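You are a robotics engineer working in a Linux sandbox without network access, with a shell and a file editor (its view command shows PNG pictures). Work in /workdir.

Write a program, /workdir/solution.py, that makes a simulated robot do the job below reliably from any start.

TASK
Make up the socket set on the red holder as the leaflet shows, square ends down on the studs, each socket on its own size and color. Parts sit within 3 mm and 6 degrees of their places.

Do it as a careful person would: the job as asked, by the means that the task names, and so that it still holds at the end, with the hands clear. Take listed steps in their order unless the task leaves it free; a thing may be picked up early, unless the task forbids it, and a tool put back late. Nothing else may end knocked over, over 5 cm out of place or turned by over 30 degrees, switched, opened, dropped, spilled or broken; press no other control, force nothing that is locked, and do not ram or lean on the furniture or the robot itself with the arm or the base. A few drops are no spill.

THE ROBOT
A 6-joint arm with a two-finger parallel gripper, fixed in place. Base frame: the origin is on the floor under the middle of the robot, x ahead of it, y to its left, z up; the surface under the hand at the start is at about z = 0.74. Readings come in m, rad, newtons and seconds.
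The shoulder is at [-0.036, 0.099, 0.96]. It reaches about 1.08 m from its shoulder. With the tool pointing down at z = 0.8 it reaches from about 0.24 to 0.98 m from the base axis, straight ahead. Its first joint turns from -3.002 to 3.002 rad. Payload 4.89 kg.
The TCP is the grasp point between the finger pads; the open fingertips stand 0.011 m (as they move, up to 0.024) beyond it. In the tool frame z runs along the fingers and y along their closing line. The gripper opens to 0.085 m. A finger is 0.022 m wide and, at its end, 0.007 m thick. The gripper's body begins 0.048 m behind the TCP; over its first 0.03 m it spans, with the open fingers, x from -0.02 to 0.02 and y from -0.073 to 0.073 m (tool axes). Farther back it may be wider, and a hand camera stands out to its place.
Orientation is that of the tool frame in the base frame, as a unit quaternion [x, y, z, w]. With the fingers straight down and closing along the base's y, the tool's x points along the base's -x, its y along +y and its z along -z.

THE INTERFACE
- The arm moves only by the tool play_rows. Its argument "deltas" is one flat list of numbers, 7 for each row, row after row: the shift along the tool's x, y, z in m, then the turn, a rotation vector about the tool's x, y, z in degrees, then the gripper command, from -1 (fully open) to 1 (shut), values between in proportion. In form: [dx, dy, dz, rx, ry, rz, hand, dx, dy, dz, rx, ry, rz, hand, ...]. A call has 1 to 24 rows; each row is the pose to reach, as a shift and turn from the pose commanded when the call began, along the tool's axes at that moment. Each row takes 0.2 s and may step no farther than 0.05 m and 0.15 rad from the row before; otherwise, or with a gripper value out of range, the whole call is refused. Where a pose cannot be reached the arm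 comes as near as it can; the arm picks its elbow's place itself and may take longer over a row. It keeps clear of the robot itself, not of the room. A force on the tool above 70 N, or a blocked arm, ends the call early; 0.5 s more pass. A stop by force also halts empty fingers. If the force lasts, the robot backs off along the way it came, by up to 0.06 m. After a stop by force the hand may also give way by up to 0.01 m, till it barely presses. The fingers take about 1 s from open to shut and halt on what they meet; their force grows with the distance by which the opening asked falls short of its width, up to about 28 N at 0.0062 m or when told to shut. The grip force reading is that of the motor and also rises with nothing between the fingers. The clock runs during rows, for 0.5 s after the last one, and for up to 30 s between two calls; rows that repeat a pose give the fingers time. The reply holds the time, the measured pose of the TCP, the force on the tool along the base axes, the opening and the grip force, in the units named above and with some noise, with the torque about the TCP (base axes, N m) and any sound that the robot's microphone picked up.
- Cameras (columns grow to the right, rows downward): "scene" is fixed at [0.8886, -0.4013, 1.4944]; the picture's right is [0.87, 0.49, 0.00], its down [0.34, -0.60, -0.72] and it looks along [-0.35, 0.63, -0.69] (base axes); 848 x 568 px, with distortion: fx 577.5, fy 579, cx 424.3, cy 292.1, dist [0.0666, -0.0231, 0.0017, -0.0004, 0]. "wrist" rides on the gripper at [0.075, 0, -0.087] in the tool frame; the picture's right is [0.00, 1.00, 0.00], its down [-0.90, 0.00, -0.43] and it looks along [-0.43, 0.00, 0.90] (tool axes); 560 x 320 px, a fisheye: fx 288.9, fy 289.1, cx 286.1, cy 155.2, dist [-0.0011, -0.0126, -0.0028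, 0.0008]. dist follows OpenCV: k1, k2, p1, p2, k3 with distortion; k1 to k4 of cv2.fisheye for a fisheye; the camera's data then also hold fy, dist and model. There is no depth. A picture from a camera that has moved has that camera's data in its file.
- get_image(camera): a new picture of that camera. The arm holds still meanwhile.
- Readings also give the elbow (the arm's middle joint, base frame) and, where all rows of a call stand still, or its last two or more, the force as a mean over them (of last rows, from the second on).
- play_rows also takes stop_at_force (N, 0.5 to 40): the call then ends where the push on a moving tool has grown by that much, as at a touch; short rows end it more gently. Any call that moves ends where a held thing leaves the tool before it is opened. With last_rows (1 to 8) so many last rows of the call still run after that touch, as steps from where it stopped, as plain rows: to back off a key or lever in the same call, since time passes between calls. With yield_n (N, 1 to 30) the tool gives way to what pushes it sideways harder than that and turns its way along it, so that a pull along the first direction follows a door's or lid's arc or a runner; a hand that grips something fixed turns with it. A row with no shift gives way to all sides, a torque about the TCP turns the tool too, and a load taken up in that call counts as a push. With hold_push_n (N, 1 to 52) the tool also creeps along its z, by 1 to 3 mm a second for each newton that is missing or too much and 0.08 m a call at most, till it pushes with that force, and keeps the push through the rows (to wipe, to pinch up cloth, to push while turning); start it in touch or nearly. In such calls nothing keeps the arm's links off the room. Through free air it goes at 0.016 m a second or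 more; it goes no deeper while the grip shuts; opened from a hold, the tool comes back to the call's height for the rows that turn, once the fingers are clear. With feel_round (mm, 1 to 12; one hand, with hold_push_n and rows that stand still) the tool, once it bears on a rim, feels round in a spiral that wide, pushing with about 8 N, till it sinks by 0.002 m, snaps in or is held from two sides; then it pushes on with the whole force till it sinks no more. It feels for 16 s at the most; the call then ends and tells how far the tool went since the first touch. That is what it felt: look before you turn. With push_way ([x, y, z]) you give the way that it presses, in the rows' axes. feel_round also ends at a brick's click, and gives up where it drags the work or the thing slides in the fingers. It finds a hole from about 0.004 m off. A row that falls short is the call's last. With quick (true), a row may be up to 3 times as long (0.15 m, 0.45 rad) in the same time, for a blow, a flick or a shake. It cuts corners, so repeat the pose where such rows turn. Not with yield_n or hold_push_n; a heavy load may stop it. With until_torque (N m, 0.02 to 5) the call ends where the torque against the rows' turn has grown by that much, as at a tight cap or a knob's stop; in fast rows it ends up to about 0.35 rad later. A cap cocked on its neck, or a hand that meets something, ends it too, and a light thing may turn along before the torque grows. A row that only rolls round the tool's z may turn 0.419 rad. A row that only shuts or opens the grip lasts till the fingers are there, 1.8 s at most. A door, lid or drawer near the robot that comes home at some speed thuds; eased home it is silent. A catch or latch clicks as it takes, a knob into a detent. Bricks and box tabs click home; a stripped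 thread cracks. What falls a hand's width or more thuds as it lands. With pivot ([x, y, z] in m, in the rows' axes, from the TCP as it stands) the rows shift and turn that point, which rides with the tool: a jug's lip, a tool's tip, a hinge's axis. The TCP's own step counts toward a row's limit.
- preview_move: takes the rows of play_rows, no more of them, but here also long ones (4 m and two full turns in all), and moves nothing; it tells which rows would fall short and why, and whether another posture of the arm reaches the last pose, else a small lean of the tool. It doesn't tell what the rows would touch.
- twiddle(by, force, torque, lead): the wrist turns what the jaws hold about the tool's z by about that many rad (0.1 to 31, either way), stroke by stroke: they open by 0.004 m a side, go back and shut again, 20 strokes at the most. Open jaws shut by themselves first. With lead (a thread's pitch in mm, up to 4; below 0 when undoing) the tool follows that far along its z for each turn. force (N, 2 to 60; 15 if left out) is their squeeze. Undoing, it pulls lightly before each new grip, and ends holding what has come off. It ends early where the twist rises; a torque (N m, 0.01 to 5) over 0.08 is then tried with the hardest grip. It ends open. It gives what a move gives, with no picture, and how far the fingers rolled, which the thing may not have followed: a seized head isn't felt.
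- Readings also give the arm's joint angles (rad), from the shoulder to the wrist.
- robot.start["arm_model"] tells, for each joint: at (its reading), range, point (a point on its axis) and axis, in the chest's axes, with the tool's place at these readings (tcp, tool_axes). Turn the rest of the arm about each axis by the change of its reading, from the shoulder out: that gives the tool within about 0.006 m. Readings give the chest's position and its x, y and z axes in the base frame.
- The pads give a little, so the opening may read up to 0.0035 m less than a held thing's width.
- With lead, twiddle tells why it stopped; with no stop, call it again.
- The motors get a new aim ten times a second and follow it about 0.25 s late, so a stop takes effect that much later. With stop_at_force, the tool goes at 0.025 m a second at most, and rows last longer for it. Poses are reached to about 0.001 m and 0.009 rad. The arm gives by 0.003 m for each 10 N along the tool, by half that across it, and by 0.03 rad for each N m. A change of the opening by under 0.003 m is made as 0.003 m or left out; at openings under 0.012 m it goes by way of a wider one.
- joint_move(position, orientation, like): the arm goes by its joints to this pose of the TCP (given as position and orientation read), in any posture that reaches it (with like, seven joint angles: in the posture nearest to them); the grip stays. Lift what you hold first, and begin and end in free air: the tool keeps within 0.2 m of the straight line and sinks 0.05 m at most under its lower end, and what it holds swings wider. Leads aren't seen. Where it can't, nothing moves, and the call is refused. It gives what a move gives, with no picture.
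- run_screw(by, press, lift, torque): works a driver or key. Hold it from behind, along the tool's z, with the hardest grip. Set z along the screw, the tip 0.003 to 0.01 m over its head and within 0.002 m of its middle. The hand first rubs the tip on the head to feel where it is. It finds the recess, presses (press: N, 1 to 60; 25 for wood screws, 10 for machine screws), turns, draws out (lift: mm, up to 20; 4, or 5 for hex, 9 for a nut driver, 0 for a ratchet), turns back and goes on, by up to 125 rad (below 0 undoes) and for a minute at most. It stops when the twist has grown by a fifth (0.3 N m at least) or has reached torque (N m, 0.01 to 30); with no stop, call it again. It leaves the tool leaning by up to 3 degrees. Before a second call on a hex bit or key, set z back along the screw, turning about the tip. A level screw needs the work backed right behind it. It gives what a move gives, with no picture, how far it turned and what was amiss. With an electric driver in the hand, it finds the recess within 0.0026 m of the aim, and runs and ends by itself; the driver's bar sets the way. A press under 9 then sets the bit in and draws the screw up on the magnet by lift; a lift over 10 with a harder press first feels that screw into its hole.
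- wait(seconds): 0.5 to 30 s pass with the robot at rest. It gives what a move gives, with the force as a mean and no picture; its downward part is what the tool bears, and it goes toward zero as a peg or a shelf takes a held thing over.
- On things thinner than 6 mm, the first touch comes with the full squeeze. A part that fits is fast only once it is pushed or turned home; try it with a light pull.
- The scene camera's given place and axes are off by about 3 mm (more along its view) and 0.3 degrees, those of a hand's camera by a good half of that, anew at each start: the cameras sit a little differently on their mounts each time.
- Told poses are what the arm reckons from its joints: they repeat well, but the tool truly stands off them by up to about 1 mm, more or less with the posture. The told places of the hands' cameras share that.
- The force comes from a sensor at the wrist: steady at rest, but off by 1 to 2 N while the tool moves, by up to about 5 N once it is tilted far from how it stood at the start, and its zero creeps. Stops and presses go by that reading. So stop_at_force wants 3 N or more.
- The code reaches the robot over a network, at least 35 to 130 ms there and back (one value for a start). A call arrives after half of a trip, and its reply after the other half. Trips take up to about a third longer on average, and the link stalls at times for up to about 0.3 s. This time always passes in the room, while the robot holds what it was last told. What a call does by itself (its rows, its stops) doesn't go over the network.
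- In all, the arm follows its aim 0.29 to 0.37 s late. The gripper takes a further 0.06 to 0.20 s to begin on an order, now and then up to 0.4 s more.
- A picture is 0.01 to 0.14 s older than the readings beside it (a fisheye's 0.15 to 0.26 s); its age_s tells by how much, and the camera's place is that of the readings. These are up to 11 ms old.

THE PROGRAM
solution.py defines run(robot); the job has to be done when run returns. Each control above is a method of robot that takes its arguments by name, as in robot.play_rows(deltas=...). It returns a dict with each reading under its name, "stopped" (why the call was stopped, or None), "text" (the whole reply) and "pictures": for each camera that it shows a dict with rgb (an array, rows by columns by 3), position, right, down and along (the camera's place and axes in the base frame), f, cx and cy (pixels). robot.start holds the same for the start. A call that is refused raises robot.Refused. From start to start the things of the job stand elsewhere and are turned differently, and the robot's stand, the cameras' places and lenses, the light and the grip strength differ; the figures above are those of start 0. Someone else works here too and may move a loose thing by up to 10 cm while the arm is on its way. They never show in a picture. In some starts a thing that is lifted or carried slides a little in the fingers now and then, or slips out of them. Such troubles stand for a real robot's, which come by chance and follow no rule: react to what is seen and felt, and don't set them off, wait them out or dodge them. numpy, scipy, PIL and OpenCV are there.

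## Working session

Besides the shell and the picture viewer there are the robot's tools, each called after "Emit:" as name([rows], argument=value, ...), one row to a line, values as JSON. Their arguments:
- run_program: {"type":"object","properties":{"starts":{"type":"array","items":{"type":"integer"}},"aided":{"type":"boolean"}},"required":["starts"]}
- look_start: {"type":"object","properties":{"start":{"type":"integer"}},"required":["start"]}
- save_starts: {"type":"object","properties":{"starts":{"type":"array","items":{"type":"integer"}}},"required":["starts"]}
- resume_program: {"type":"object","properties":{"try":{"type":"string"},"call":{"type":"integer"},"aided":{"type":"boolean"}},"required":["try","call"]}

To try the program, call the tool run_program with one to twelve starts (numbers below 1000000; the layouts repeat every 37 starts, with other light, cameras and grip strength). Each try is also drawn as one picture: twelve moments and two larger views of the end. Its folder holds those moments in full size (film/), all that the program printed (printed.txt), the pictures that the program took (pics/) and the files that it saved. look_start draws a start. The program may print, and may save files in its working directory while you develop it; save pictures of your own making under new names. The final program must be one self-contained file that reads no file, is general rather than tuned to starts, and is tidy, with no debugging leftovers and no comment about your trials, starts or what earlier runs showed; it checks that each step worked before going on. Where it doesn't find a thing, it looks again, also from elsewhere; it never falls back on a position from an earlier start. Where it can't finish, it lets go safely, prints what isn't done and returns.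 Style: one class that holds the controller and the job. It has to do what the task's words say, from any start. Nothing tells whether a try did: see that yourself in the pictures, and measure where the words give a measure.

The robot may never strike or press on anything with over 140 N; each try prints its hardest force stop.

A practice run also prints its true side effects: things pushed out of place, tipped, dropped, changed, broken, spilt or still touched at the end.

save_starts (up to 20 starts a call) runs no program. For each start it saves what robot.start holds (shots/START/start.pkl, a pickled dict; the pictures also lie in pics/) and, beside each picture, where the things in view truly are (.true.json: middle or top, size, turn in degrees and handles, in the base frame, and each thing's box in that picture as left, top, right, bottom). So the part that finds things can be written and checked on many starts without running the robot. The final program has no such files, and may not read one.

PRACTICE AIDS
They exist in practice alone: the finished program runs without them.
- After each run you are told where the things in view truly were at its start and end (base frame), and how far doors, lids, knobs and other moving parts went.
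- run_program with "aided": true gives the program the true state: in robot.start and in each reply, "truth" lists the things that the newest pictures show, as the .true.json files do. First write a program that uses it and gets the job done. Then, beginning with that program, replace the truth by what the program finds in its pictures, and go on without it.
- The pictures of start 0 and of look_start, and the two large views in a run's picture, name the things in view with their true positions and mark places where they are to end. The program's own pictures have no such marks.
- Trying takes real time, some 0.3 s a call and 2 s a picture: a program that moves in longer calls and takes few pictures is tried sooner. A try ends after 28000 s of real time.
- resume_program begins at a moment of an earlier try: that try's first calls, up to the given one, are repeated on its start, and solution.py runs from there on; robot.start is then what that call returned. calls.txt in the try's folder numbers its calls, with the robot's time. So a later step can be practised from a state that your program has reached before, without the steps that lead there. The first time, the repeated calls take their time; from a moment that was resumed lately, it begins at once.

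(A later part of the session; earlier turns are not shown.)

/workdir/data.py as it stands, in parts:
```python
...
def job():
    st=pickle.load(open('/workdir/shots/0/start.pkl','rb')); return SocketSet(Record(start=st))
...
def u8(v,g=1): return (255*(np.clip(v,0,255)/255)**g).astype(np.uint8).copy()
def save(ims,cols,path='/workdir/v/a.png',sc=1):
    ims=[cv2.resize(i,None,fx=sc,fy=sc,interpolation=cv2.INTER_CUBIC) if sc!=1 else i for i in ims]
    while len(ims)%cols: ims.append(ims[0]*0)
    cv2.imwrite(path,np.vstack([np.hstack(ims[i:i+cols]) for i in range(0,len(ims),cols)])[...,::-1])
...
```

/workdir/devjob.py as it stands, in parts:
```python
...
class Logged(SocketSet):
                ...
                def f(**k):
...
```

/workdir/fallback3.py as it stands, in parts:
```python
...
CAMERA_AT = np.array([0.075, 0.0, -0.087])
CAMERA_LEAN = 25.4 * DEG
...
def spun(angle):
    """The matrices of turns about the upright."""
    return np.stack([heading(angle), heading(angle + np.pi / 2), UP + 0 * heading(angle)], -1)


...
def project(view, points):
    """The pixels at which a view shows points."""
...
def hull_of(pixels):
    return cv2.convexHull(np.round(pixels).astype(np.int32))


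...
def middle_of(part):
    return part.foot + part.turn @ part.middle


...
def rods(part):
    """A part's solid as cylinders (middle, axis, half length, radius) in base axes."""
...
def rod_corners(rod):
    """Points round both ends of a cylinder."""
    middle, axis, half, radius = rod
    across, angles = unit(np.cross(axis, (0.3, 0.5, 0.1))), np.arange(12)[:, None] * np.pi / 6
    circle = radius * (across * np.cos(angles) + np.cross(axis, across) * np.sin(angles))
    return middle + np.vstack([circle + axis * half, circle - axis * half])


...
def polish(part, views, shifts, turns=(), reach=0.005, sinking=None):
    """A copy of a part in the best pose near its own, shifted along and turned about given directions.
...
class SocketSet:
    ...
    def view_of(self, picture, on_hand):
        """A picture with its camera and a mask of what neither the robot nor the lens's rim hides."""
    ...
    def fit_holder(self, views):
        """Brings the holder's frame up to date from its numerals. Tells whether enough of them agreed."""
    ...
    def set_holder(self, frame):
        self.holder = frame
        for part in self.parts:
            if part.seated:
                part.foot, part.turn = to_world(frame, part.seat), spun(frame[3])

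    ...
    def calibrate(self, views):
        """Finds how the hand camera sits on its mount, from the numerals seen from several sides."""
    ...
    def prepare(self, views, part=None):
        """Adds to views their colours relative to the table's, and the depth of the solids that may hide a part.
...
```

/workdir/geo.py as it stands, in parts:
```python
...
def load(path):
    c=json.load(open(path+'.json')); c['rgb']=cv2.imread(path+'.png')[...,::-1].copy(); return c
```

View /workdir/v/a.png

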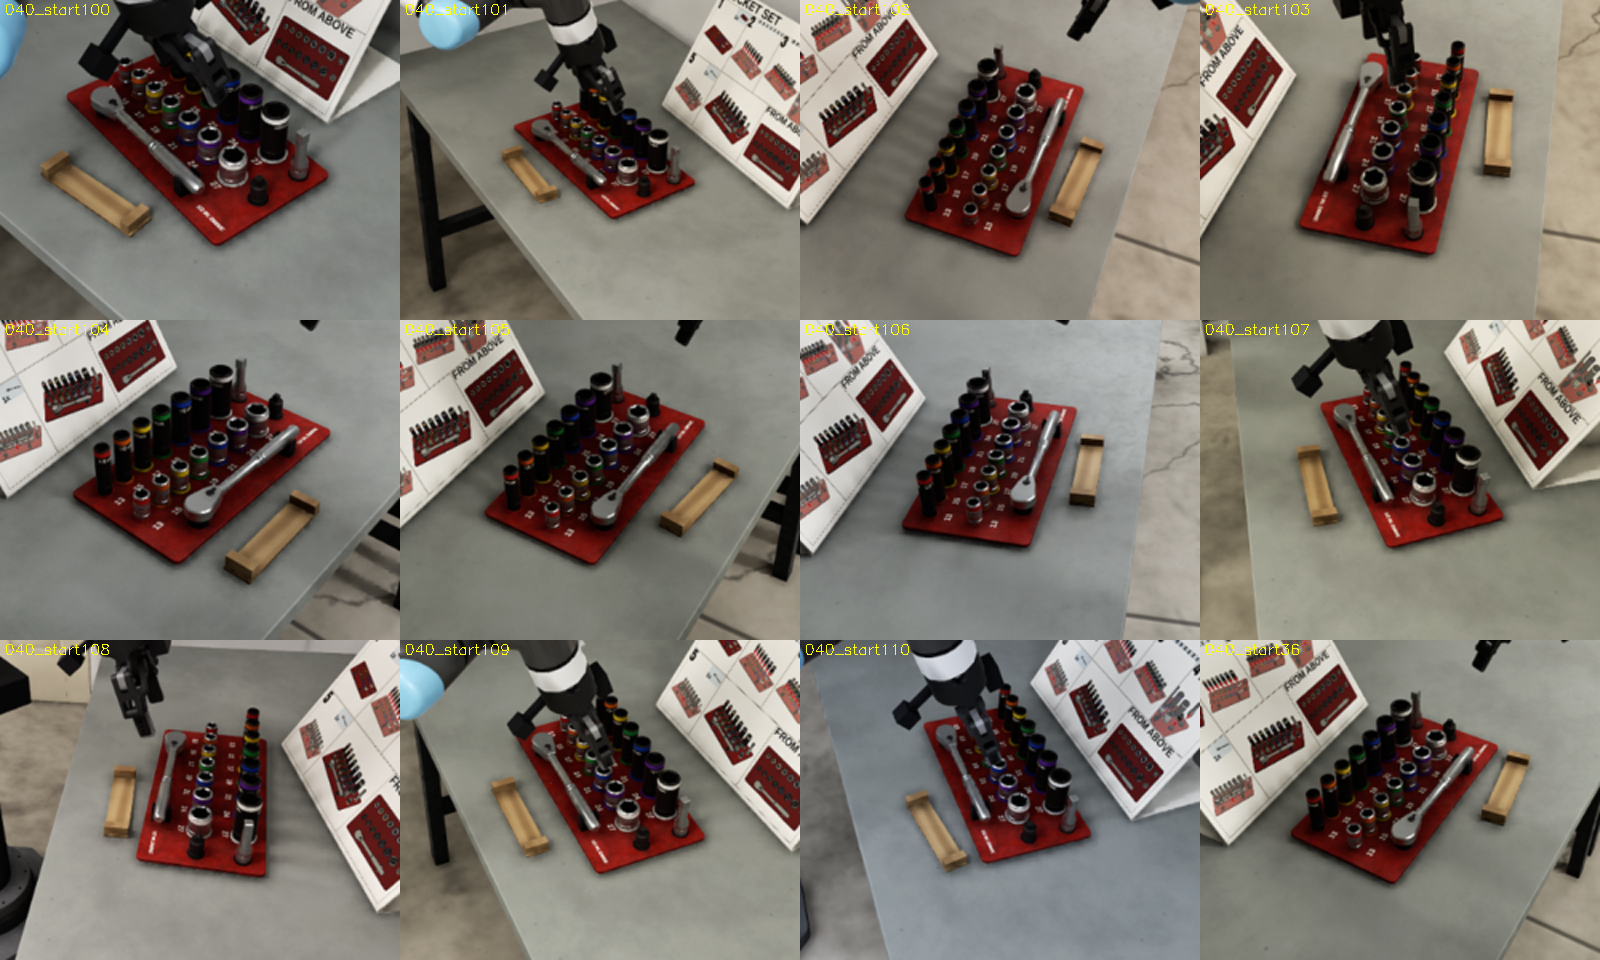

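```bash
cd /workdir && cat > t_tol.py <<'EOF'
import numpy as np
# holder (x,y,deg), then short/deep pairs red..white and adapter, as the run reported them at the end
R={
36:[(0.694,0.251,-45),(.581,.353),(.632,.404),(.608,.326),(.658,.377),(.635,.299),(.686,.35),(.664,.27),(.715,.321),(.695,.239),(.746,.29),(.728,.207),(.779,.258),(.763,.171),(.814,.222),(.8,.134)],
100:[(.723,.343,-54),(.628,.461),(.686,.503),(.65,.431),(.708,.473),(.673,.399),(.731,.441),(.697,.365),(.755,.408),(.722,.33),(.78,.373),(.749,.293),(.807,.335),(.778,.252),(.837,.294),(.809,.21)],
101:[(.76,.211,-42),(.641,.307),(.689,.36),(.67,.281),(.718,.335),(.699,.255),(.747,.309),(.73,.228),(.777,.282),(.762,.199),(.81,.253),(.796,.168),(.844,.222),(.834,.135),(.882,.189),(.873,.1)],
102:[(.738,.127,-44),(.623,.228),(.673,.279),(.65,.201),(.7,.253),(.678,.174),(.728,.226),(.708,.145),(.758,.197),(.739,.115),(.789,.167),(.772,.083),(.822,.135),(.808,.048),(.858,.1),(.845,.012)],
103:[(.679,.407,133),(.789,.302),(.737,.253),(.763,.33),(.711,.28),(.736,.358),(.684,.309),(.708,.388),(.656,.339),(.679,.42),(.626,.37),(.647,.453),(.595,.404),(.613,.49),(.56,.44),(.577,.528)],
104:[(.45,.425,-46),(.339,.529),(.391,.579),(.365,.502),(.417,.552),(.393,.474),(.444,.523),(.421,.444),(.473,.494),(.451,.413),(.503,.463),(.483,.38),(.535,.429),(.518,.343),(.57,.393),(.554,.306)],
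105:[(.627,.345,-46),(.515,.449),(.567,.499),(.542,.422),(.593,.472),(.569,.393),(.621,.444),(.598,.364),(.649,.414),(.628,.333),(.68,.383),(.66,.3),(.712,.35),(.695,.264),(.747,.315),(.732,.227)],
106:[(.739,.213,-47),(.63,.319),(.683,.368),(.656,.291),(.709,.34),(.682,.262),(.735,.311),(.71,.232),(.763,.281),(.739,.2),(.792,.249),(.771,.166),(.824,.215),(.804,.129),(.857,.178),(.84,.091)],
107:[(.721,.288,-38),(.596,.374),(.64,.431),(.626,.351),(.67,.408),(.657,.327),(.701,.384),(.689,.302),(.733,.359),(.723,.276),(.767,.333),(.76,.248),(.804,.305),(.8,.217),(.844,.274),(.841,.185)],
108:[(.633,.199,-49),(.528,.309),(.582,.356),(.552,.28),(.607,.327),(.578,.251),(.633,.297),(.605,.219),(.659,.266),(.633,.187),(.687,.234),(.663,.152),(.717,.198),(.695,.114),(.75,.16),(.73,.074)],
109:[(.725,.315,-45),(.612,.416),(.663,.467),(.638,.39),(.689,.441),(.666,.362),(.717,.413),(.695,.333),(.746,.384),(.726,.302),(.777,.353),(.758,.27),(.809,.321),(.794,.234),(.845,.285),(.831,.197)],
110:[(.694,.251,-45),(.581,.353),(.632,.404),(.607,.326),(.658,.377),(.635,.299),(.686,.35),(.664,.27),(.715,.321),(.695,.239),(.746,.29),(.728,.207),(.778,.258),(.763,.171),(.814,.222),(.8,.134)]}
X=np.array([-152.0,-114.1,-74.8,-33.8,9.4,55.55,105.55,157.95])
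S=np.array([(x,y) for x in X for y in (-8,64)])[:15]
for s,r in R.items():
    P=(np.array(r[1:])-r[0][:2])*1000; best=9
    for d in np.arange(-.5,.51,.05):   # the holder's turn is told to a whole degree
        a=np.radians(r[0][2]+d); M=np.array([[np.cos(a),-np.sin(a)],[np.sin(a),np.cos(a)]])
        best=min(best,np.linalg.norm(P@M-S,axis=1).max())
    print(s,'worst off its stud: %.1f mm'%best)
EOF
python t_tol.py; ls runs/040_start103/film; cat runs/040_start103/printed.txt; cmp runs/040_start103/solution.py solution.py && echo same file
```

```text
36 worst off its stud: 1.0 mm
100 worst off its stud: 0.8 mm
101 worst off its stud: 0.8 mm
102 worst off its stud: 1.2 mm
103 worst off its stud: 0.9 mm
104 worst off its stud: 0.8 mm
105 worst off its stud: 1.0 mm
106 worst off its stud: 0.9 mm
107 worst off its stud: 0.6 mm
108 worst off its stud: 0.9 mm
109 worst off its stud: 0.8 mm
110 worst off its stud: 1.0 mm
00_0s.png
01_56s.png
02_144s.png
03_213s.png
04_304s.png
05_425s.png
06_668s.png
07_955s.png
08_1229s.png
09_1474s.png
10_1818s.png
11_2122s.png
Starting afresh: the white short socket slipped out of the fingers.
Starting afresh: the purple short socket slipped out of the fingers.
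Starting afresh: there is no room to grip the purple short socket.
Starting afresh: the purple short socket is no longer where it was.
The socket set is made up.
same file
```

View /workdir/runs/040_start103/film.png

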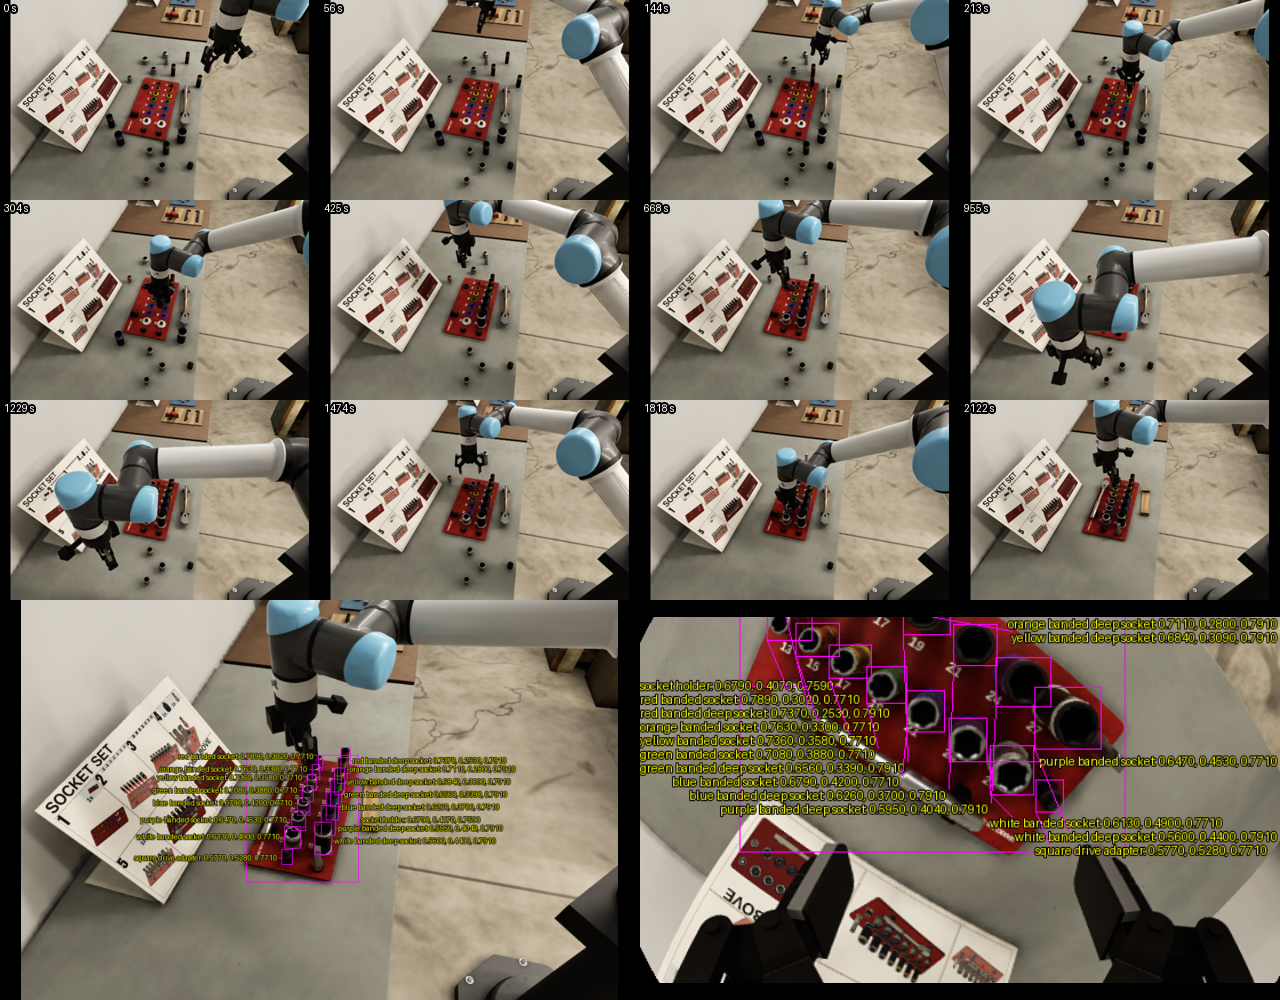

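```bash
cd /workdir && grep -nE "open\(|pickle|import |truth|imwrite|print\(|start [0-9]|trial|TODO|debug|^class " solution.py; sed -n 1780,1963p solution.py
```

```text
8:from types import SimpleNamespace as Record
10:import cv2
11:import numpy as np
12:from scipy.optimize import least_squares
13:from scipy.spatial.transform import Rotation
384:class Trouble(Exception):
611:    trials = np.random.default_rng(0).normal(size=(12 * count ** 2 + 8, count))
612:    trials = np.vstack([np.zeros(count), trials, -trials])
618:        moves, twists = trials[:, :len(shifts)] @ shifts * spread, trials[:, len(shifts):] @ (turns / arms) * spread
623:        best = np.argsort(-scores)[:max(len(trials) // 12, 3)]
675:class SocketSet:
1466:        trials, best = np.random.default_rng(0).normal(size=(80, 5)) * (1, 1, 0, 10, 0), (1000, self.rest)
1470:                rest = np.mean(sorted([rest, *(rest + trials * spread)], key=explained)[-4:], 0)
1831:    def trials(self, yaw):
1855:        for count, (yaw, shift) in enumerate(self.trials(yaw)):
1921:                print(f"While clearing the hand: {trouble}.")
1944:                print(f"Starting afresh: {trouble}.")
1955:            print(f"Stopped: {trouble}.")
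1959:        print(f"Not done: {', '.join(missing)}." if missing else "The socket set is made up.")
        self.creep(self.pose + RISE * 0.0005)
        there = self.carried()
        if is_upright(there):
            there.turn = spun(bearing_of(there.turn[:, 0]))
            there.foot[2] = self.holder[2] + ON_REST * (part.kind == "ratchet")
        self.adopt(part, there)
        part.set_down = is_upright(part) and part.kind != "ratchet"
        self.let_go(part, hold.width, RELEASE_GAP if part.kind == "ratchet" else hold.gap)

    def is_rest_tipped(self):
        return self.rest is not None and abs(self.rest[4]) > DEG

    def stand_rest(self):
        """Tips the ratchet's rest back onto its base, by a push with the shut fingers against its upper edge."""
        self.opening, way = 0.0, self.rest[3] + self.rest[4]
        start = self.rest[:3] - heading(way) * 0.025 + UP * (0.01 + fingertip(0))
        poses = self.unwound([np.r_[start, way + turn, 0, 0] for turn in (0, np.pi)])
        pose = poses[self.clearance(poses).argmax()]
        if route := self.route(pose + RISE * 0.02):
            self.travel(pose, route)
            if self.creep(pose, force=10):
                self.creep(pose + np.r_[heading(way), 0, 0, 0] * 0.028, force=10)
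            self.glide(self.clear_above(self.pose + RISE * 0.05, opening=FULL_OPENING), speed=0.1)
            self.find_rest(self.views_round(self.rest[:3], 0.27, 4))

    def check_hold(self, view):
        """Corrects the hold on a socket that a view shows to have slid down in the fingers."""
        there, slides = self.carried(), np.arange(-2, 40) * MM
        scores = likeness(there, there.foot - there.turn[:, 2] * slides[:, None], there.turn, [view])
        if there.size is not None and scores.max() > scores[slides < 0.0025].max() + 0.1:
            self.held.foot = self.held.foot - self.held.turn[:, 2] * slides[scores.argmax()]

    def press(self, yaw, offset):
        """Presses the held part towards a point off its seat, and gives the height over the seat at which it stays."""
        seat = self.held.part.seat
        self.creep(self.placing(self.held, to_world(self.holder, seat + offset), yaw))
        height = self.carried().foot[2] - self.holder[2] - seat[2]
        return height

    def is_caught(self, yaw, offset):
        """Whether the held part's square has caught: it then resists a twist either way, or the ratchet a shove."""
        felt = []
        for way in (1, -1):
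            if self.held.part.kind == "ratchet":
                self.press(yaw, offset + (way * 0.003, 0, 0))
                felt.append(self.reply["contact_force"] @ heading(self.holder[3]) / 5)
            else:
                self.press(yaw + way * 8 * DEG, offset)
                felt.append(self.reply["wrist_torque"][2] / 0.1)
        return felt[1] - felt[0] > 1

    def trials(self, yaw):
        """The yaws and the shifts off its seat at which to try the held part, as far as the hand has room."""
        hold = self.held
        if hold.part.kind == "ratchet":
            return [(yaw, heading(angle) * radius) for radius, count in ((0, 1), (0.0025, 6), (0.0048, 11))
                    for angle in np.arange(count) * 2 * np.pi / count]
        twists = self.twists(hold.part)[1]
        rooms = self.clearance(self.placing(hold, to_world(self.holder, hold.part.seat), yaw + twists),
                               hold.width, spare=0)
        return [(yaw + twist, 0 * UP) for twist in twists
                if not twist or rooms[(twists * twist >= 0) & (np.abs(twists) <= abs(twist))].min() > 0]

    def seat(self, yaw):
        """Carries the held part to its seat, feels for where its square drops in, and pushes it home."""
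        hold, part = self.held, self.held.part
        self.travel(self.carrying(self.placing(hold, to_world(self.holder, part.seat), yaw)))
        view, = self.prepare([self.look()])
        self.check_hold(view)
        self.check_holder(view)
        seat = to_world(self.holder, part.seat)
        yaw = self.unwound(self.placing(hold, seat, yaw + min(wrap(self.seat_yaws(hold) - yaw), key=abs)))[3]
        self.travel(self.carrying(self.placing(hold, seat, yaw)))
        ratchet, unloaded, drift = part.kind == "ratchet", np.array(self.reply["contact_force"]), np.zeros(3)
        rise = 0.0 if ratchet else 0.006
        for count, (yaw, shift) in enumerate(self.trials(yaw)):
            height = self.press(yaw, shift + drift + UP * rise)
            stopped = height > rise + 0.002
            if not ratchet:
                push = (self.reply["contact_force"] - unloaded) @ spun(self.holder[3])
                drift = np.clip(drift + push * (GIVE, GIVE, 0), -0.002, 0.002)
            if (count == 0 or not stopped) and self.is_caught(yaw, shift + drift + UP * (height + 0.004 * stopped)):
                for _ in range(3):
                    rise = height - 0.007
                    height = self.press(yaw, shift + drift + UP * rise)
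                    if height > rise + 0.0045:
                        break
                part.seated = True
                self.set_holder(self.holder)
                return self.let_go(part, hold.width, RELEASE_GAP)
            if count == 0 or not stopped:
                rise = height - 0.0055
        raise Trouble(f"the {part.name} did not go onto its seat")

    # ---- The job ----

    def fit(self, part):
        """One step towards getting a part onto its seat: there directly, or else to a better place first."""
        if self.is_rest_tipped():
            self.stand_rest()
        self.inspect(part)
        for least in (LEAST_ROOM, 0, -0.003):
            if plan := self.plan_fitting(part, least):
                self.pick(plan[0])
                return self.seat(plan[1])
            plan = None if part.set_down else self.plan_moving(part, least)
            for other in sorted(self.placed(part), key=lambda other: apart(other, part)):
                movable = not (other.seated or other.set_down or other.kind == "ratchet")
                if not plan and least == LEAST_ROOM and movable and apart(other, part) < 0.09:
                    self.inspect(other)
                    plan = self.plan_moving(other, least, middle_of(part))
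            if plan:
                self.pick(plan[0])
                return self.put(plan[1])
        part.set_down = False
        self.doubt(part)
        raise Trouble(f"there is no room to grip the {part.name}")

    def recover(self, height=0.135):
        """Leaves the hand empty and above the parts. What it holds goes to a free spot, or else straight down."""
        for attempt in range(4):
            try:
                self.take_measured_pose()
                self.set_fingers(self.opening)
                if self.held:
                    self.glide(self.carrying(self.pose), speed=0.06)
                    part, there = self.held.part, middle_of(self.carried())
                    spots = self.free_spots(part, there)
                    for lay in (False, True) if attempt < 2 else ():
                        pose = self.held and self.plan_putting(self.held, self.pose, spots, lay)
                        if pose is not None:
                            self.put(pose)
                if self.held:
                    self.creep(self.pose - RISE * (heights_of(self.carried())[0] - TABLE), force=4)
                    there, width = self.carried(), self.held.width
                    self.lose(self.held.part, middle_of(there))
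                    self.let_go(there, width, RELEASE_GAP)
                out = self.pose + way_out(self.pose) * 0.02
                top = self.within_reach(np.r_[out[:2], max(out[2], TABLE + height), out[3:]])
                return self.glide(out, self.clear_above(top, opening=FULL_OPENING), speed=0.1)
            except (Trouble, self.robot.Refused) as trouble:
                print(f"While clearing the hand: {trouble}.")

    def make_up(self, step):
        """Seats the parts of one step of the leaflet, and looks whether they sit."""
        checked = False
        while True:
            lost = [part for part in self.parts if part.foot is None and part.searches < 3]
            waiting = [part for part in self.placed() if not part.seated and part.misses < 12
                       and any(part is other for other in step)]
            seated = [part for part in step if part.seated]
            try:
                if lost:
                    self.seek(lost[0])
                elif waiting:
                    part, checked = min(waiting, key=lambda part: part.misses // 4), False
                    part.misses += 1
                    self.fit(part)
                elif checked or not seated:
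                    return
                else:
                    checked = True
                    self.check_seats(seated)
            except (Trouble, self.robot.Refused) as trouble:
                print(f"Starting afresh: {trouble}.")
                self.recover()

    def work(self):
        try:
            self.survey(self.find_bench())
            for step in self.steps + [self.parts]:
                self.make_up(step)
            if self.is_rest_tipped():
                self.stand_rest()
        except Exception as trouble:
            print(f"Stopped: {trouble}.")
        self.recover(height=0.24)
        missing = [part.name for part in self.parts if not part.seated]
        missing += ["the ratchet's rest lies on its side"] * int(self.is_rest_tipped())
        print(f"Not done: {', '.join(missing)}." if missing else "The socket set is made up.")


def run(robot):
    SocketSet(robot).work()
```

```bash
cd /workdir && cat data.py && grep -n "def " solution.py | sed -n 45,140p && sed -n '/def check_seats/,/^    def /p' solution.py && sed -n '/^def likeness/,/^class SocketSet/p' solution.py | head -150; cat t_seated.py | head -40
```

```text
import pickle,glob,json,os
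from core import *
from devjob import tname, truth_pose, fix_rest
def job():
    st=pickle.load(open('/workdir/shots/0/start.pkl','rb')); return SocketSet(Record(start=st))
class Run:
    def __init__(s,d):
        s.d=d=d if '/' in d else (glob.glob(f'/workdir/runs/{d}')+glob.glob(f'/workdir/runs/{d}_*'))[0]
        p=pickle.load(open(d+'/meta.pkl','rb')); s.meta=p['meta']; s.mount=p['mount']; s.j=job(); s.j.mount=s.mount
        s.files=[f for f in sorted(glob.glob(d+'/pics/*.png'),key=lambda f:int(os.path.basename(f).split('_')[0])) if not os.path.basename(f).startswith('000')]
        s.files=s.files[-len(s.meta):] if len(s.files)>len(s.meta) else s.files
    def view(s,i):
        m=s.meta[i]; c=json.load(open(s.files[i][:-4]+'.json')); c['rgb']=cv2.imread(s.files[i])[...,::-1]
        s.j.reply=m['reply']; v=s.j.view_of(c,m['camera']=='wrist'); v.m=m; v.i=i; return v
    def state(s,i):
        m=s.meta[i]; j=s.j; j.holder=m['holder']; j.leaflet=m['leaflet']; j.reply=m['reply']; j.steps=make_parts(); j.parts=sum(j.steps,[])
        if len(m['parts'][0])==4:
            old=j.parts[:7]+j.parts[7:14][::-1]+j.parts[14:]
            for p,(f,a,y,st) in zip(old,m['parts']): p.foot,p.turn,p.seated=f,(spun(y or 0) if a[2]>0.999 else poses_along(p,a,a)[1]),st
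            h=m['held']; j.held=h and Record(part=old[h['part']],foot=h['foot'],turn=tool_axes((0,h['tilt'],0)).T@spun(h['spin']))
            return j
        for p,(f,t,st) in zip(j.parts,m['parts']): p.foot,p.turn,p.seated=f,t,st
        j.rest=fix_rest(m['rest'])
        j.held=m['held'] and Record(**dict(m['held'],part=j.parts[m['held']['part']]))
        return j
    def truth(s,upto):
        T={}
        for m in s.meta[:upto+1]:
            for t in m['truth'] or []: T[t['name']]=t
        return T
def u8(v,g=1): return (255*(np.clip(v,0,255)/255)**g).astype(np.uint8).copy()
def save(ims,cols,path='/workdir/v/a.png',sc=1):
    ims=[cv2.resize(i,None,fx=sc,fy=sc,interpolation=cv2.INTER_CUBIC) if sc!=1 else i for i in ims]
    while len(ims)%cols: ims.append(ims[0]*0)
    cv2.imwrite(path,np.vstack([np.hstack(ims[i:i+cols]) for i in range(0,len(ims),cols)])[...,::-1])
def at(run,i,k=None):
    "state after the inspection whose last picture is i-1"
    r=Run(run); j=r.state(i-1); j.table=r.meta[i-1]['table']; j.take_measured_pose(); j.note=lambda *w:0
    if k is not None:
        p=j.parts[k]; vs=j.prepare([r.view(i-2),r.view(i-1)],p); j.adopt(p,j.refine(p,vs)); return r,j,p
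    return r,j
np.set_printoptions(precision=3,suppress=True,linewidth=200)
388:def darkness(tones):
392:def metal_match(tones):
396:def plain_metal(tones):
400:def hsv(tones):
404:def wood_match(tones):
409:def colour_match(tones, size):
419:def sighted(view, points):
426:def edge_cue(view, lines, within, slack, soft=0.08, dark=False):
448:def area_cue(view, points, measure, size):
455:def cylinder_sight(view, bases, axes):
468:    def wall(height, radius=0.0, angle=0.0):
473:    def rim(radius):
476:    def cap(height, radius, way):
484:def side_cues(view, sight, sections, slack, *look):
496:def square_cue(part, feet, turns, view, slack):
510:def round_cues(part, feet, turns, view, slack):
516:    def end_cue(height, radius, way):
520:    def black_match(tones):
550:def ratchet_cues(part, feet, turns, view, slack):
561:    def placed(xy, z):
586:def likeness(part, feet, turns, views, slack=0.0015):
604:def polish(part, views, shifts, turns=(), reach=0.005, sinking=None):
631:def hunch(part, middles, ways, views):
652:def read_yaw(part, views):
678:    def __init__(self, robot):
691:    def measured(self):
695:    def measured_pose(self):
699:    def take_measured_pose(self):
703:    def unwound(self, poses):
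710:    def posture(self, poses, spare=1.0):
736:    def play(self, poses, pressing=False, **options):
757:    def glide(self, *goals, speed=0.22):
780:    def creep(self, goal, force=None):
787:    def set_fingers(self, opening):
793:    def placed(self, without=None):
797:    def leaflet_boxes(self):
803:    def solids(self, without=None):
816:    def gaps(self, points, without=None, within=0.06):
831:    def clearance(self, poses, opening=None, without=None, load=None, spare=1.0):
849:    def on_table(self, points, margin=0.0):
854:    def line_clearance(self, start, goal, **more):
859:    def carried(self):
864:    def load_balls(self):
870:    def inward(self, pose):
874:    def within_reach(self, pose):
879:    def ways(self, start, goal):
891:    def safest_corners(self, start, goal):
898:        def cells(points):
901:        def disc(radius):
904:        def harm_along(first, last):
926:    def clear_above(self, pose, **more):
931:    def route(self, goal):
938:        def is_clear(way):
950:    def travel(self, goal, route=None):
958:    def look(self, camera="wrist"):
961:    def view_of(self, picture, on_hand):
991:    def place_camera(view, mount):
998:    def viewpoints(target, yaw, tilt, distance):
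1004:    def look_at(self, target, yaw, distance, tilt=12 * DEG, part=None, unlike=(), floor=0.1):
1027:    def redness(view):
1032:    def holder_pattern(points, blur):
1042:    def match_holder(self, views, centre, reach, yaws, step):
1067:    def search_holder(self, views, centre, reach):
1074:    def find_numerals(self, view, frame):
1094:    def fit_holder(self, views):
1102:            def misses(change):
1117:    def set_holder(self, frame):
1123:    def check_holder(self, view):
1138:    def find_holder_again(self):
1152:    def calibrate(self, views):
1158:        def misses(values):
1170:    def bench(self):
1175:    def find_leaflet(self, views):
1184:        def scores(frames):
1204:    def find_bench(self):
1231:    def prepare(self, views, part=None):
1261:    def resting_places(self, part, centre, reach, fallen):
1294:    def refine(self, part, views, reach=0.004):
1300:        def sinking(points):
1303:        def rolling(copy):
1328:    def rolled(self, part, middle, way, views, fallen):
1342:    def candidates(self, part, views, centre, reach, fallen):
1363:    def best_near(self, part, views):
1369:    def adopt(part, found):
1372:    def doubt(self, part, empty=True):
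1379:    def lose(part, place):
1382:    def views_round(self, point, distance, count, turn=0.0):
1390:    def close_views(self, part, floor=0.1):
1398:    def survey(self, views):
1414:    def review(self, views, without=None):
1424:    def inspect(self, part):
1443:    def shows_seated(self, part, views):
1453:    def find_rest(self, views):
1457:        def explained(rest):
1474:    def searches(self, part):
1486:    def seek(self, part):
    def check_seats(self, parts):
        """Looks whether parts are on their seats; those that are not count as lost."""
        self.opening = FULL_OPENING
        along, across = np.array([part.seat[0] for part in parts]), self.holder[3] + np.pi / 2
        views = [self.look_at(to_world(self.holder, (x, 0, 0.04)), across, 0.27, 20 * DEG, floor=0.125)
                 for x in (-0.12, 0.0, 0.13) if np.abs(along - x).min() < 0.08]
        self.fit_holder(views)
        for part in parts:
            if not (self.shows_seated(part, views) or self.shows_seated(part, views + self.close_views(part, 0.125))):
                self.lose(part, middle_of(part))

    # ---- Planning a grip ----

    @staticmethod
    def grip_places(part):
def likeness(part, feet, turns, views, slack=0.0015):
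    """How well a part at each of many poses explains views, from 0 to 1; slack is the leeway for its edges."""
    feet = np.reshape(feet, (-1, 3))
    turns, totals = np.broadcast_to(turns, (len(feet), 3, 3)), {"left": np.zeros((2, len(feet)))}
    for view in views:
        offset = feet + turns @ part.middle - view.position
        distance = np.linalg.norm(offset, axis=1)
        shown = np.flatnonzero((offset @ view.axes[2] > 0.45 * distance) & (distance < 0.6))
        for first in range(0, len(shown), 1000):
            some = shown[first:first + 1000]
            cues = (ratchet_cues if part.kind == "ratchet" else round_cues)(part, feet[some], turns[some], view, slack)
            for name, cue in cues.items():
                totals.setdefault(name, np.zeros((2, len(feet))))[:, some] += cue
    terms = np.array([(strength + 6 * UNSEEN) / (weight + 6) for strength, weight in totals.values()])
    telling = ("body", "black") if part.kind == "ratchet" else ("band",)
    return np.exp(np.average(np.log(0.04 + terms), 0, [2.5 if name in telling else 1 for name in totals])) - 0.04


def polish(part, views, shifts, turns=(), reach=0.005, sinking=None):
    """A copy of a part in the best pose near its own, shifted along and turned about given directions.

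    sinking tells how deep groups of points lie in other things, which counts against a pose.
    """
    shifts, turns = np.reshape(shifts, (-1, 3)), np.reshape(turns, (-1, 3))
    count = len(shifts) + len(turns)
    trials = np.random.default_rng(0).normal(size=(12 * count ** 2 + 8, count))
    trials = np.vstack([np.zeros(count), trials, -trials])
    arms = np.where(np.abs(turns @ spine_of(part)) > 0.9, 0.02 if part.kind == "ratchet" else 0.007,
                    part.length / 2.5)[:, None]
    middle, turn, spread = middle_of(part), part.turn, reach * 0.7
    skin = ((skin_of(part) - middle) @ turn)[::5]
    while spread > 0.00025:
        moves, twists = trials[:, :len(shifts)] @ shifts * spread, trials[:, len(shifts):] @ (turns / arms) * spread
        tried = turned(twists) @ turn
        scores = likeness(part, middle + moves - tried @ part.middle, tried, views, max(spread * 0.8, 0.0009))
        if sinking:
            scores -= np.maximum(sinking((middle + moves)[:, None] + skin @ tried.transpose(0, 2, 1)) - 0.002, 0) / 0.02
        best = np.argsort(-scores)[:max(len(trials) // 12, 3)]
        middle, turn = middle + moves[best].mean(0), turned(twists[best].mean(0)) @ turn
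        spread *= 0.6 if count < 3 else 0.75
    found = imagined(part, middle - turn @ part.middle, turn)
    found.score = likeness(part, found.foot, turn, views)[0]
    return found


def hunch(part, middles, ways, views):
    """A quick and rough likeness of a part whose length runs some ways through some middles."""
    total, weights = np.zeros((2, len(middles)))
    for view in views:
        light = cv2.GaussianBlur(np.log(view.tones.mean(-1) + 0.1), (0, 0), 1)
        busy = np.hypot(cv2.Sobel(light, cv2.CV_32F, 1, 0), cv2.Sobel(light, cv2.CV_32F, 0, 1))
        layer = darkness(view.tones) if part.black else np.minimum(2 * busy, 1) * (0.2 + 0.8 * metal_match(view.tones))
        layer = cv2.GaussianBlur(np.float32(layer), (0, 0), 3)
        layers = [(layer, along) for along in np.linspace(-0.35, 0.35, 3 + int(part.length / 0.08)) * part.length]
        if part.size is not None and HUES[part.size] is not None:
            band = cv2.GaussianBlur(np.float32(colour_match(view.tones, part.size)), (0, 0), 1)
            layers.append((cv2.dilate(band, np.ones((25, 25))), part.length / 2 - BAND.mean()))
        shown = np.flatnonzero(np.linalg.norm(middles - view.position, axis=1) < 0.55)
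        for layer, along in layers if len(shown) else ():
            pixels, seen, scale = sighted(view, middles[shown] + ways[shown] * along)
            weight = seen * (scale / 1450) ** 2
            total[shown] += weight * np.log(0.05 + sample(layer, pixels))
            weights[shown] += weight
    return (total - 1) / (weights + 0.4)


def read_yaw(part, views):
    """The yaw of an upright socket's square: a deep one's by its two labels, a short one's by its hexagon."""
    angles, yaws = np.arange(360) * DEG, np.arange(180) * DEG
    fit = 0
    for view in views:
        if part.kind == "deep":
            points = part.foot + heading(angles)[:, None] * part.radius + UP * (
                part.height - np.linspace(0.013, 0.0205, 6))[:, None]
            pixels, seen, _ = sighted(view, points)
            ink = sample(view.tones, pixels).min(-1).max(-1)
            facing = heading(angles) @ unit((view.position - part.foot) * (1, 1, 0))
            weight = seen.min(-1) * np.clip((facing - 0.3) / 0.3, 0, 1)
            ink = np.minimum(ink / (np.percentile(ink[facing > 0.4], 70) + 0.02), 1)
            pattern = np.clip(0.5 + (0.0135 - np.abs(wrap(angles - yaws[:, None], np.pi)) * part.radius) / 0.002, 0, 1)
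            fit = fit - ((ink - 0.15 - 0.7 * pattern) ** 2 * weight).sum(-1)
        else:
            radii = np.linspace(0.99, 1.12, 4) * BORES[part.size] / 2
            pixels, seen, _ = sighted(view, part.foot + UP * part.height + heading(angles)[:, None] * radii[:, None])
            ink = np.log(brightest(sample(view.tones, pixels)) + 0.15).mean(-1)
            fit = fit - correlation(ink, np.cos(6 * (angles - yaws[:, None])), seen.min(-1))
    return yaws[fit.argmax()]


class SocketSet:
from data import *
import sys
for run in sys.argv[1:]:
    r=Run(run); idx=[i for i,m in enumerate(r.meta) if m['stage']=='check']
    groups=[]
    for i in idx:
        if groups and groups[-1][-1]==i-1 and len(groups[-1])<3: groups[-1].append(i)
        else: groups.append([i])
    for g in groups:
        j=r.state(g[0]); j.note=lambda *w:print(w[1][:7],round(w[2]),round(w[3],2),end=' | '); vs=[r.view(i) for i in g]; print(run,g,end=' ')
        for p in j.parts[14:]:
            print('S' if p.seated else '-',end=''); j.shows_seated(p,vs)
        print()
```

```bash
cd /workdir && tail -22 runs/040_start36/calls.txt | cut -c1-200; ls runs/040_start36/pics | tail -16
```

```text
387 1042.9 s play_rows
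388 1044.5 s play_rows
389 1046.3 s play_rows
390 1049.6 s play_rows
391 1049.7 s get_image
392 1051.7 s play_rows
393 1054.9 s play_rows
394 1056.5 s play_rows
395 1058.4 s play_rows
396 1060.2 s play_rows
397 1062.6 s play_rows
398 1064.7 s play_rows
399 1069.0 s play_rows
400 1069.1 s get_image
401 1071.2 s play_rows
402 1071.3 s get_image
403 1073.7 s play_rows
404 1073.8 s get_image
405 1076.3 s play_rows
406 1076.5 s get_image
407 1078.5 s play_rows
408 1081.6 s play_rows
427_wrist.json
427_wrist.png
429_wrist.json
429_wrist.png
431_wrist.json
431_wrist.png
438_wrist.json
438_wrist.png
447_wrist.json
447_wrist.png
449_wrist.json
449_wrist.png
451_wrist.json
451_wrist.png
453_wrist.json
453_wrist.png
```

```bash
cd /workdir && sed -n 675,692p solution.py; sed -n 958,997p solution.py; sed -n 1094,1122p solution.py; sed -n 1152,1169p solution.py; sed -n 1231,1260p solution.py; sed -n 1443,1452p solution.py; cat runs/040_start36/pics/453_wrist.json
```

```text
class SocketSet:
    """The controller and the job."""

    def __init__(self, robot):
        self.robot = robot
        self.reply = robot.start
        self.shoulder = np.add(robot.start["chest position"], robot.start["arm_model"]["point"][0])
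        self.opening = FULL_OPENING
        self.mount = np.zeros(6)
        self.steps = make_parts()
        self.parts = sum(self.steps, [])
        self.holder = self.leaflet = self.rest = self.table = self.held = None
        self.take_measured_pose()

    # ---- The arm ----

    def measured(self):
        """The tool's position and axes as last read."""
    def look(self, camera="wrist"):
        return self.view_of(self.robot.get_image(camera=camera)["pictures"][camera], camera == "wrist")

    def view_of(self, picture, on_hand):
        """A picture with its camera and a mask of what neither the robot nor the lens's rim hides."""
        rgb = np.asarray(picture["rgb"], np.float32)
        view = Record(rgb=rgb, grey=rgb.mean(-1), fisheye=picture.get("model") == "fisheye", on_hand=on_hand,
                      focal=(picture["f"], picture.get("fy", picture["f"])), centre=(picture["cx"], picture["cy"]),
                      dist=picture.get("dist", np.zeros(5)), told=(np.array(picture["position"], float), np.array(
                          [picture["right"], picture["down"], picture["along"]], float)))
        self.place_camera(view, self.mount if on_hand else np.zeros(6))
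        position, axes = self.measured()
        free = np.zeros(view.grey.shape, np.uint8)
        free[2:-2, 2:-2] = 1
        if on_hand:
            rows, columns = np.indices(free.shape)
            free[np.hypot(columns - view.centre[0], rows - view.centre[1]) > 1.04 * view.focal[0]] = 0
            for half, outline in finger_links(self.reply["gripper_width"]):
                corners = position + np.array([(x, *yz) for x in (-half, half) for yz in outline]) @ axes.T
                hull = hull_of(project(view, corners))
                cv2.fillConvexPoly(free, hull, 0)
                cv2.polylines(free, [hull], True, 0, 7)
        else:
            wrist, elbow = self.posture(self.measured_pose()).balls[:, :3], np.array(self.reply["elbow"])
            shares = np.linspace(0, 1, 12)[:, None]
            for point in np.vstack([wrist, position - axes[:, 2] * (0.02 + 0.2 * shares),
                                    elbow + (wrist[8] - elbow) * shares]):
                radius = 0.08 * view.focal[0] / max((point - view.position) @ view.axes[2], 0.1)
                cv2.circle(free, tuple(int(value) for value in project(view, point)), int(radius), 0, -1)
        view.free = free.astype(np.float32)
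        return view

    @staticmethod
    def place_camera(view, mount):
        """Sets a view's camera off its told place by a shift and a turn in its own axes."""
        position, axes = view.told
        view.position = position + mount[:3] @ axes
        view.axes = turned(mount[3:]).T @ axes

    @staticmethod
    def fit_holder(self, views):
        """Brings the holder's frame up to date from its numerals. Tells whether enough of them agreed."""
        frame = self.holder
        for _ in range(2):
            found = [(view, *self.find_numerals(view, frame)) for view in views]
            if sum(len(indices) for _, indices, _ in found) < 2:
                return False

            def misses(change):
                moved = frame + (change[0], change[1], 0, change[2])
                return np.concatenate([(project(view, to_world(moved, NUMERALS[indices])) - pixels).ravel()
                                       for view, indices, pixels in found])

            change = least_squares(lambda x: np.r_[misses(x) / 0.3, x / (0.004, 0.004, 0.02)], np.zeros(3),
                                   loss="soft_l1", x_scale=0.001).x
            errors = np.linalg.norm(misses(change).reshape(-1, 2), axis=1)
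            frame = frame + (change[0], change[1], 0, change[2])
        agreeing = (errors < 0.8).sum()
        if agreeing < max(0.6 * len(errors), 2 if np.linalg.norm(frame - self.holder) < 0.004 else 3):
            return False
        self.set_holder(frame)
        return True

    def set_holder(self, frame):
        self.holder = frame
        for part in self.parts:
            if part.seated:
                part.foot, part.turn = to_world(frame, part.seat), spun(frame[3])

    def calibrate(self, views):
        """Finds how the hand camera sits on its mount, from the numerals seen from several sides."""
        found = [(view, *self.find_numerals(view, self.holder)) for view in views]
        if sum(len(indices) >= 3 for _, indices, _ in found) < 3:
            return False

        def misses(values):
            errors = []
            for view, indices, pixels in found:
                self.place_camera(view, values[4:])
                errors.append((project(view, to_world(self.holder + values[:4], NUMERALS[indices])) - pixels).ravel())
            return np.r_[np.concatenate(errors) / 0.25, values[2] / 0.0005, values[4:7] / 0.002, values[7:] / 0.004]

        values = least_squares(misses, np.zeros(10), loss="soft_l1", x_scale=0.001).x
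        errors = misses(values)
        self.holder, self.mount = self.holder + values[:4], values[4:]
        return np.median(np.abs(errors)) < 2

    def prepare(self, views, part=None):
        """Adds to views their colours relative to the table's, and the depth of the solids that may hide a part.

        A part without a band could be taken for things that look like it, so what lies before those counts as hidden.
        """
        shapes = [(rod_corners(rod), other.black) for other in self.placed(part) for rod in rods(other)]
        shapes += [(box_corners(box), False) for box in rest_boxes(self.rest) if part and part.kind != "ratchet"]
        strip = lattice((0, 0.1), np.linspace(0, 1, 6)).reshape(-1, 3)
        shapes += [(self.leaflet[:3] + (strip + (left, 0, 0)) * (*LEAFLET_SIZE, 0) @ leaflet_axes(self.leaflet).T, True)
                   for left in np.linspace(-0.5, 0.4, 10)]
        for view in views:
            if not hasattr(view, "tones"):
                pixels = project(view, to_world(self.bench(), lattice(span(0.5, 0.01), span(0.2, 0.01))))
                rgb = sample(view.rgb, pixels)[sample(view.free, pixels) > 0.99]
                plain = rgb[(np.ptp(rgb, axis=1) < 0.3 * rgb.mean(1)) & (rgb.mean(1) > 35)]
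                table = np.median(plain if len(plain) > 30 else view.rgb[view.free > 0], 0)
                view.tones = cv2.GaussianBlur(view.rgb / np.float32(table), (0, 0), 0.6)
            view.depth = np.full(view.free.shape, 9, np.float32)
            distances = [np.linalg.norm(corners - view.position, axis=1).mean() for corners, _ in shapes]
            for index in np.argsort(distances)[::-1]:
                corners, dark = shapes[index]
                if (unit(corners - view.position) @ view.axes[2]).min() > 0.2:
                    hull = hull_of(project(view, corners))
                    alike = part and part.size is None and (dark or not part.black)
                    cv2.fillConvexPoly(view.depth, hull, 0 if alike else distances[index])
                    if alike:
                        cv2.polylines(view.depth, [hull], True, 0, 5)
            view.depth *= view.free
        return views

    def shows_seated(self, part, views):
        """Whether views show a part right down on its seat."""
        seat, rises = to_world(self.holder, part.seat), np.arange(-4, 18) * MM
        self.prepare(views, part)
        for view in views if part.kind == "adapter" else ():
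            black_disc = rod_corners((seat - UP * 0.001, UP, 0.0005, DISC_RADII[-1] + 0.0015))
            cv2.fillConvexPoly(view.depth, hull_of(project(view, black_disc)), 0)
        scores = likeness(part, seat + UP * rises[:, None], spun(self.holder[3]), views)
        return scores[rises < 0.0035].max() > max(PRESENT - 0.09 * (part.kind == "adapter"), scores.max() - 0.05)

{"position": [0.6507, 0.0217, 0.971], "right": [-0.7082, 0.7061, -0.0022], "down": [0.495, 0.4986, 0.7115], "along": [0.5035, 0.5028, -0.7026], "f": 288.9, "cx": 286.1, "cy": 155.2, "fy": 289.1, "dist": [-0.0011, -0.0126, -0.0028, 0.0008], "model": "fisheye", "age_s": 0.196}
```

```bash
cd /workdir && cat > t_last.py <<'EOF'
"free fit of the ratchet and the extension in each try's last hand pictures, and an overlay of their due outlines"
from data import *
exec(open('t_tol.py').read().split('X=np')[0])
ims=[]
for s,r in R.items():
    d=f'/workdir/runs/040_start{s}'; j=job()
    files=sorted(glob.glob(d+'/pics/*_wrist.png'),key=lambda f:int(os.path.basename(f).split('_')[0]))
    def view(f):
        c=json.load(open(f[:-4]+'.json')); c['rgb']=cv2.imread(f)[...,::-1]
        cam=np.array([c['right'],c['down'],c['along']]); y=cam[0]; cs,sn=np.cos(CAMERA_LEAN),np.sin(CAMERA_LEAN)
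        z=cs*cam[2]-sn*cam[1]; A=np.stack([np.cross(y,z),y,z],1)
        j.reply=dict(j.reply,position=np.array(c['position'])-A@CAMERA_AT,orientation=Rotation.from_matrix(A).as_quat(),gripper_width=0.0852)
        return j.view_of(c,True)
    j.holder=np.array([r[0][0],r[0][1],0.74,np.radians(r[0][2])])
    first=[view(f) for f in files[1:9]]; j.fit_holder(first); j.calibrate(first); j.calibrate(first)
    vs=[view(f) for f in files[-7:]]; j.fit_holder(vs)
    j.leaflet=np.array([5,5,0.74,0.0]); j.rest=None
    for p in j.parts: p.seated=True
    j.set_holder(j.holder); out=[]
    for p in j.parts[-2:]:
        j.prepare(vs,p); q=polish(p,vs,np.eye(3),np.eye(3) if p.kind=='ratchet' else np.eye(3)[:2],reach=0.005)
        off=(middle_of(q)-middle_of(p))@spun(j.holder[3])*1000
        ang=np.degrees(np.linalg.norm(Rotation.from_matrix(q.turn@p.turn.T).as_rotvec()))
        out.append(f'{p.name} off {off.round(1)} = {np.linalg.norm(off):.1f} mm, {ang:.1f} deg, score {q.score:.2f}')
    print(s,' | '.join(out))
    v=vs[-2]; im=cv2.resize(u8(v.rgb,0.8),None,fx=2,fy=2,interpolation=cv2.INTER_CUBIC)
    for p in j.parts[-2:]:
        for rod in rods(p): cv2.polylines(im,[hull_of(project(v,rod_corners(rod))*2+0.5)],True,(0,255,255),1)
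    ims.append(im[40:520,160:1000])
save(ims[:6],2)
EOF
python t_last.py
```

```text
36 extension off [ 0.7 -0.2  0.7] = 1.0 mm, 2.3 deg, score 0.85 | ratchet off [-0.3 -0.6  0.9] = 1.1 mm, 0.4 deg, score 0.67
100 extension off [ 0.2  0.1 -0.3] = 0.4 mm, 0.7 deg, score 0.83 | ratchet off [-0.2 -0.7  0.6] = 1.0 mm, 0.9 deg, score 0.65
101 extension off [ 0.  -1.2 -3.7] = 3.8 mm, 4.1 deg, score 0.82 | ratchet off [-0.5 -0.9  1.3] = 1.6 mm, 0.8 deg, score 0.69
102 extension off [-0.6 -0.6 -4.3] = 4.3 mm, 3.5 deg, score 0.83 | ratchet off [-0.4 -0.5  1. ] = 1.2 mm, 0.5 deg, score 0.69
103 extension off [-1.2 -0.9 -2. ] = 2.5 mm, 4.7 deg, score 0.81 | ratchet off [ 1.6 -0.9  1. ] = 2.1 mm, 1.0 deg, score 0.78
104 extension off [ 0.6 -0.7  0.2] = 1.0 mm, 1.9 deg, score 0.82 | ratchet off [-0.3  0.6  1.2] = 1.4 mm, 1.1 deg, score 0.61
105 extension off [-0.3 -1.4 -3.4] = 3.7 mm, 4.1 deg, score 0.81 | ratchet off [-0.5 -0.   0.9] = 1.1 mm, 1.3 deg, score 0.71
106 extension off [-0.9 -0.9 -3.7] = 3.9 mm, 4.3 deg, score 0.84 | ratchet off [-0.1 -0.4  0.7] = 0.8 mm, 0.5 deg, score 0.64
107 extension off [ 0.  -1.8 -4.3] = 4.6 mm, 4.3 deg, score 0.85 | ratchet off [ 0.  -0.4  0.2] = 0.4 mm, 0.7 deg, score 0.73
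108 extension off [ 0.3 -1.3 -4.3] = 4.5 mm, 2.9 deg, score 0.83 | ratchet off [ 0.1 -0.6  0.4] = 0.7 mm, 0.8 deg, score 0.67
109 extension off [-0.1 -0.7 -3.6] = 3.6 mm, 4.3 deg, score 0.83 | ratchet off [-0.2 -0.7  0.5] = 0.9 mm, 1.1 deg, score 0.71
110 extension off [ 0.1 -1.5 -2.9] = 3.3 mm, 3.2 deg, score 0.86 | ratchet off [-0.2 -0.6  0.7] = 1.0 mm, 0.6 deg, score 0.69
```

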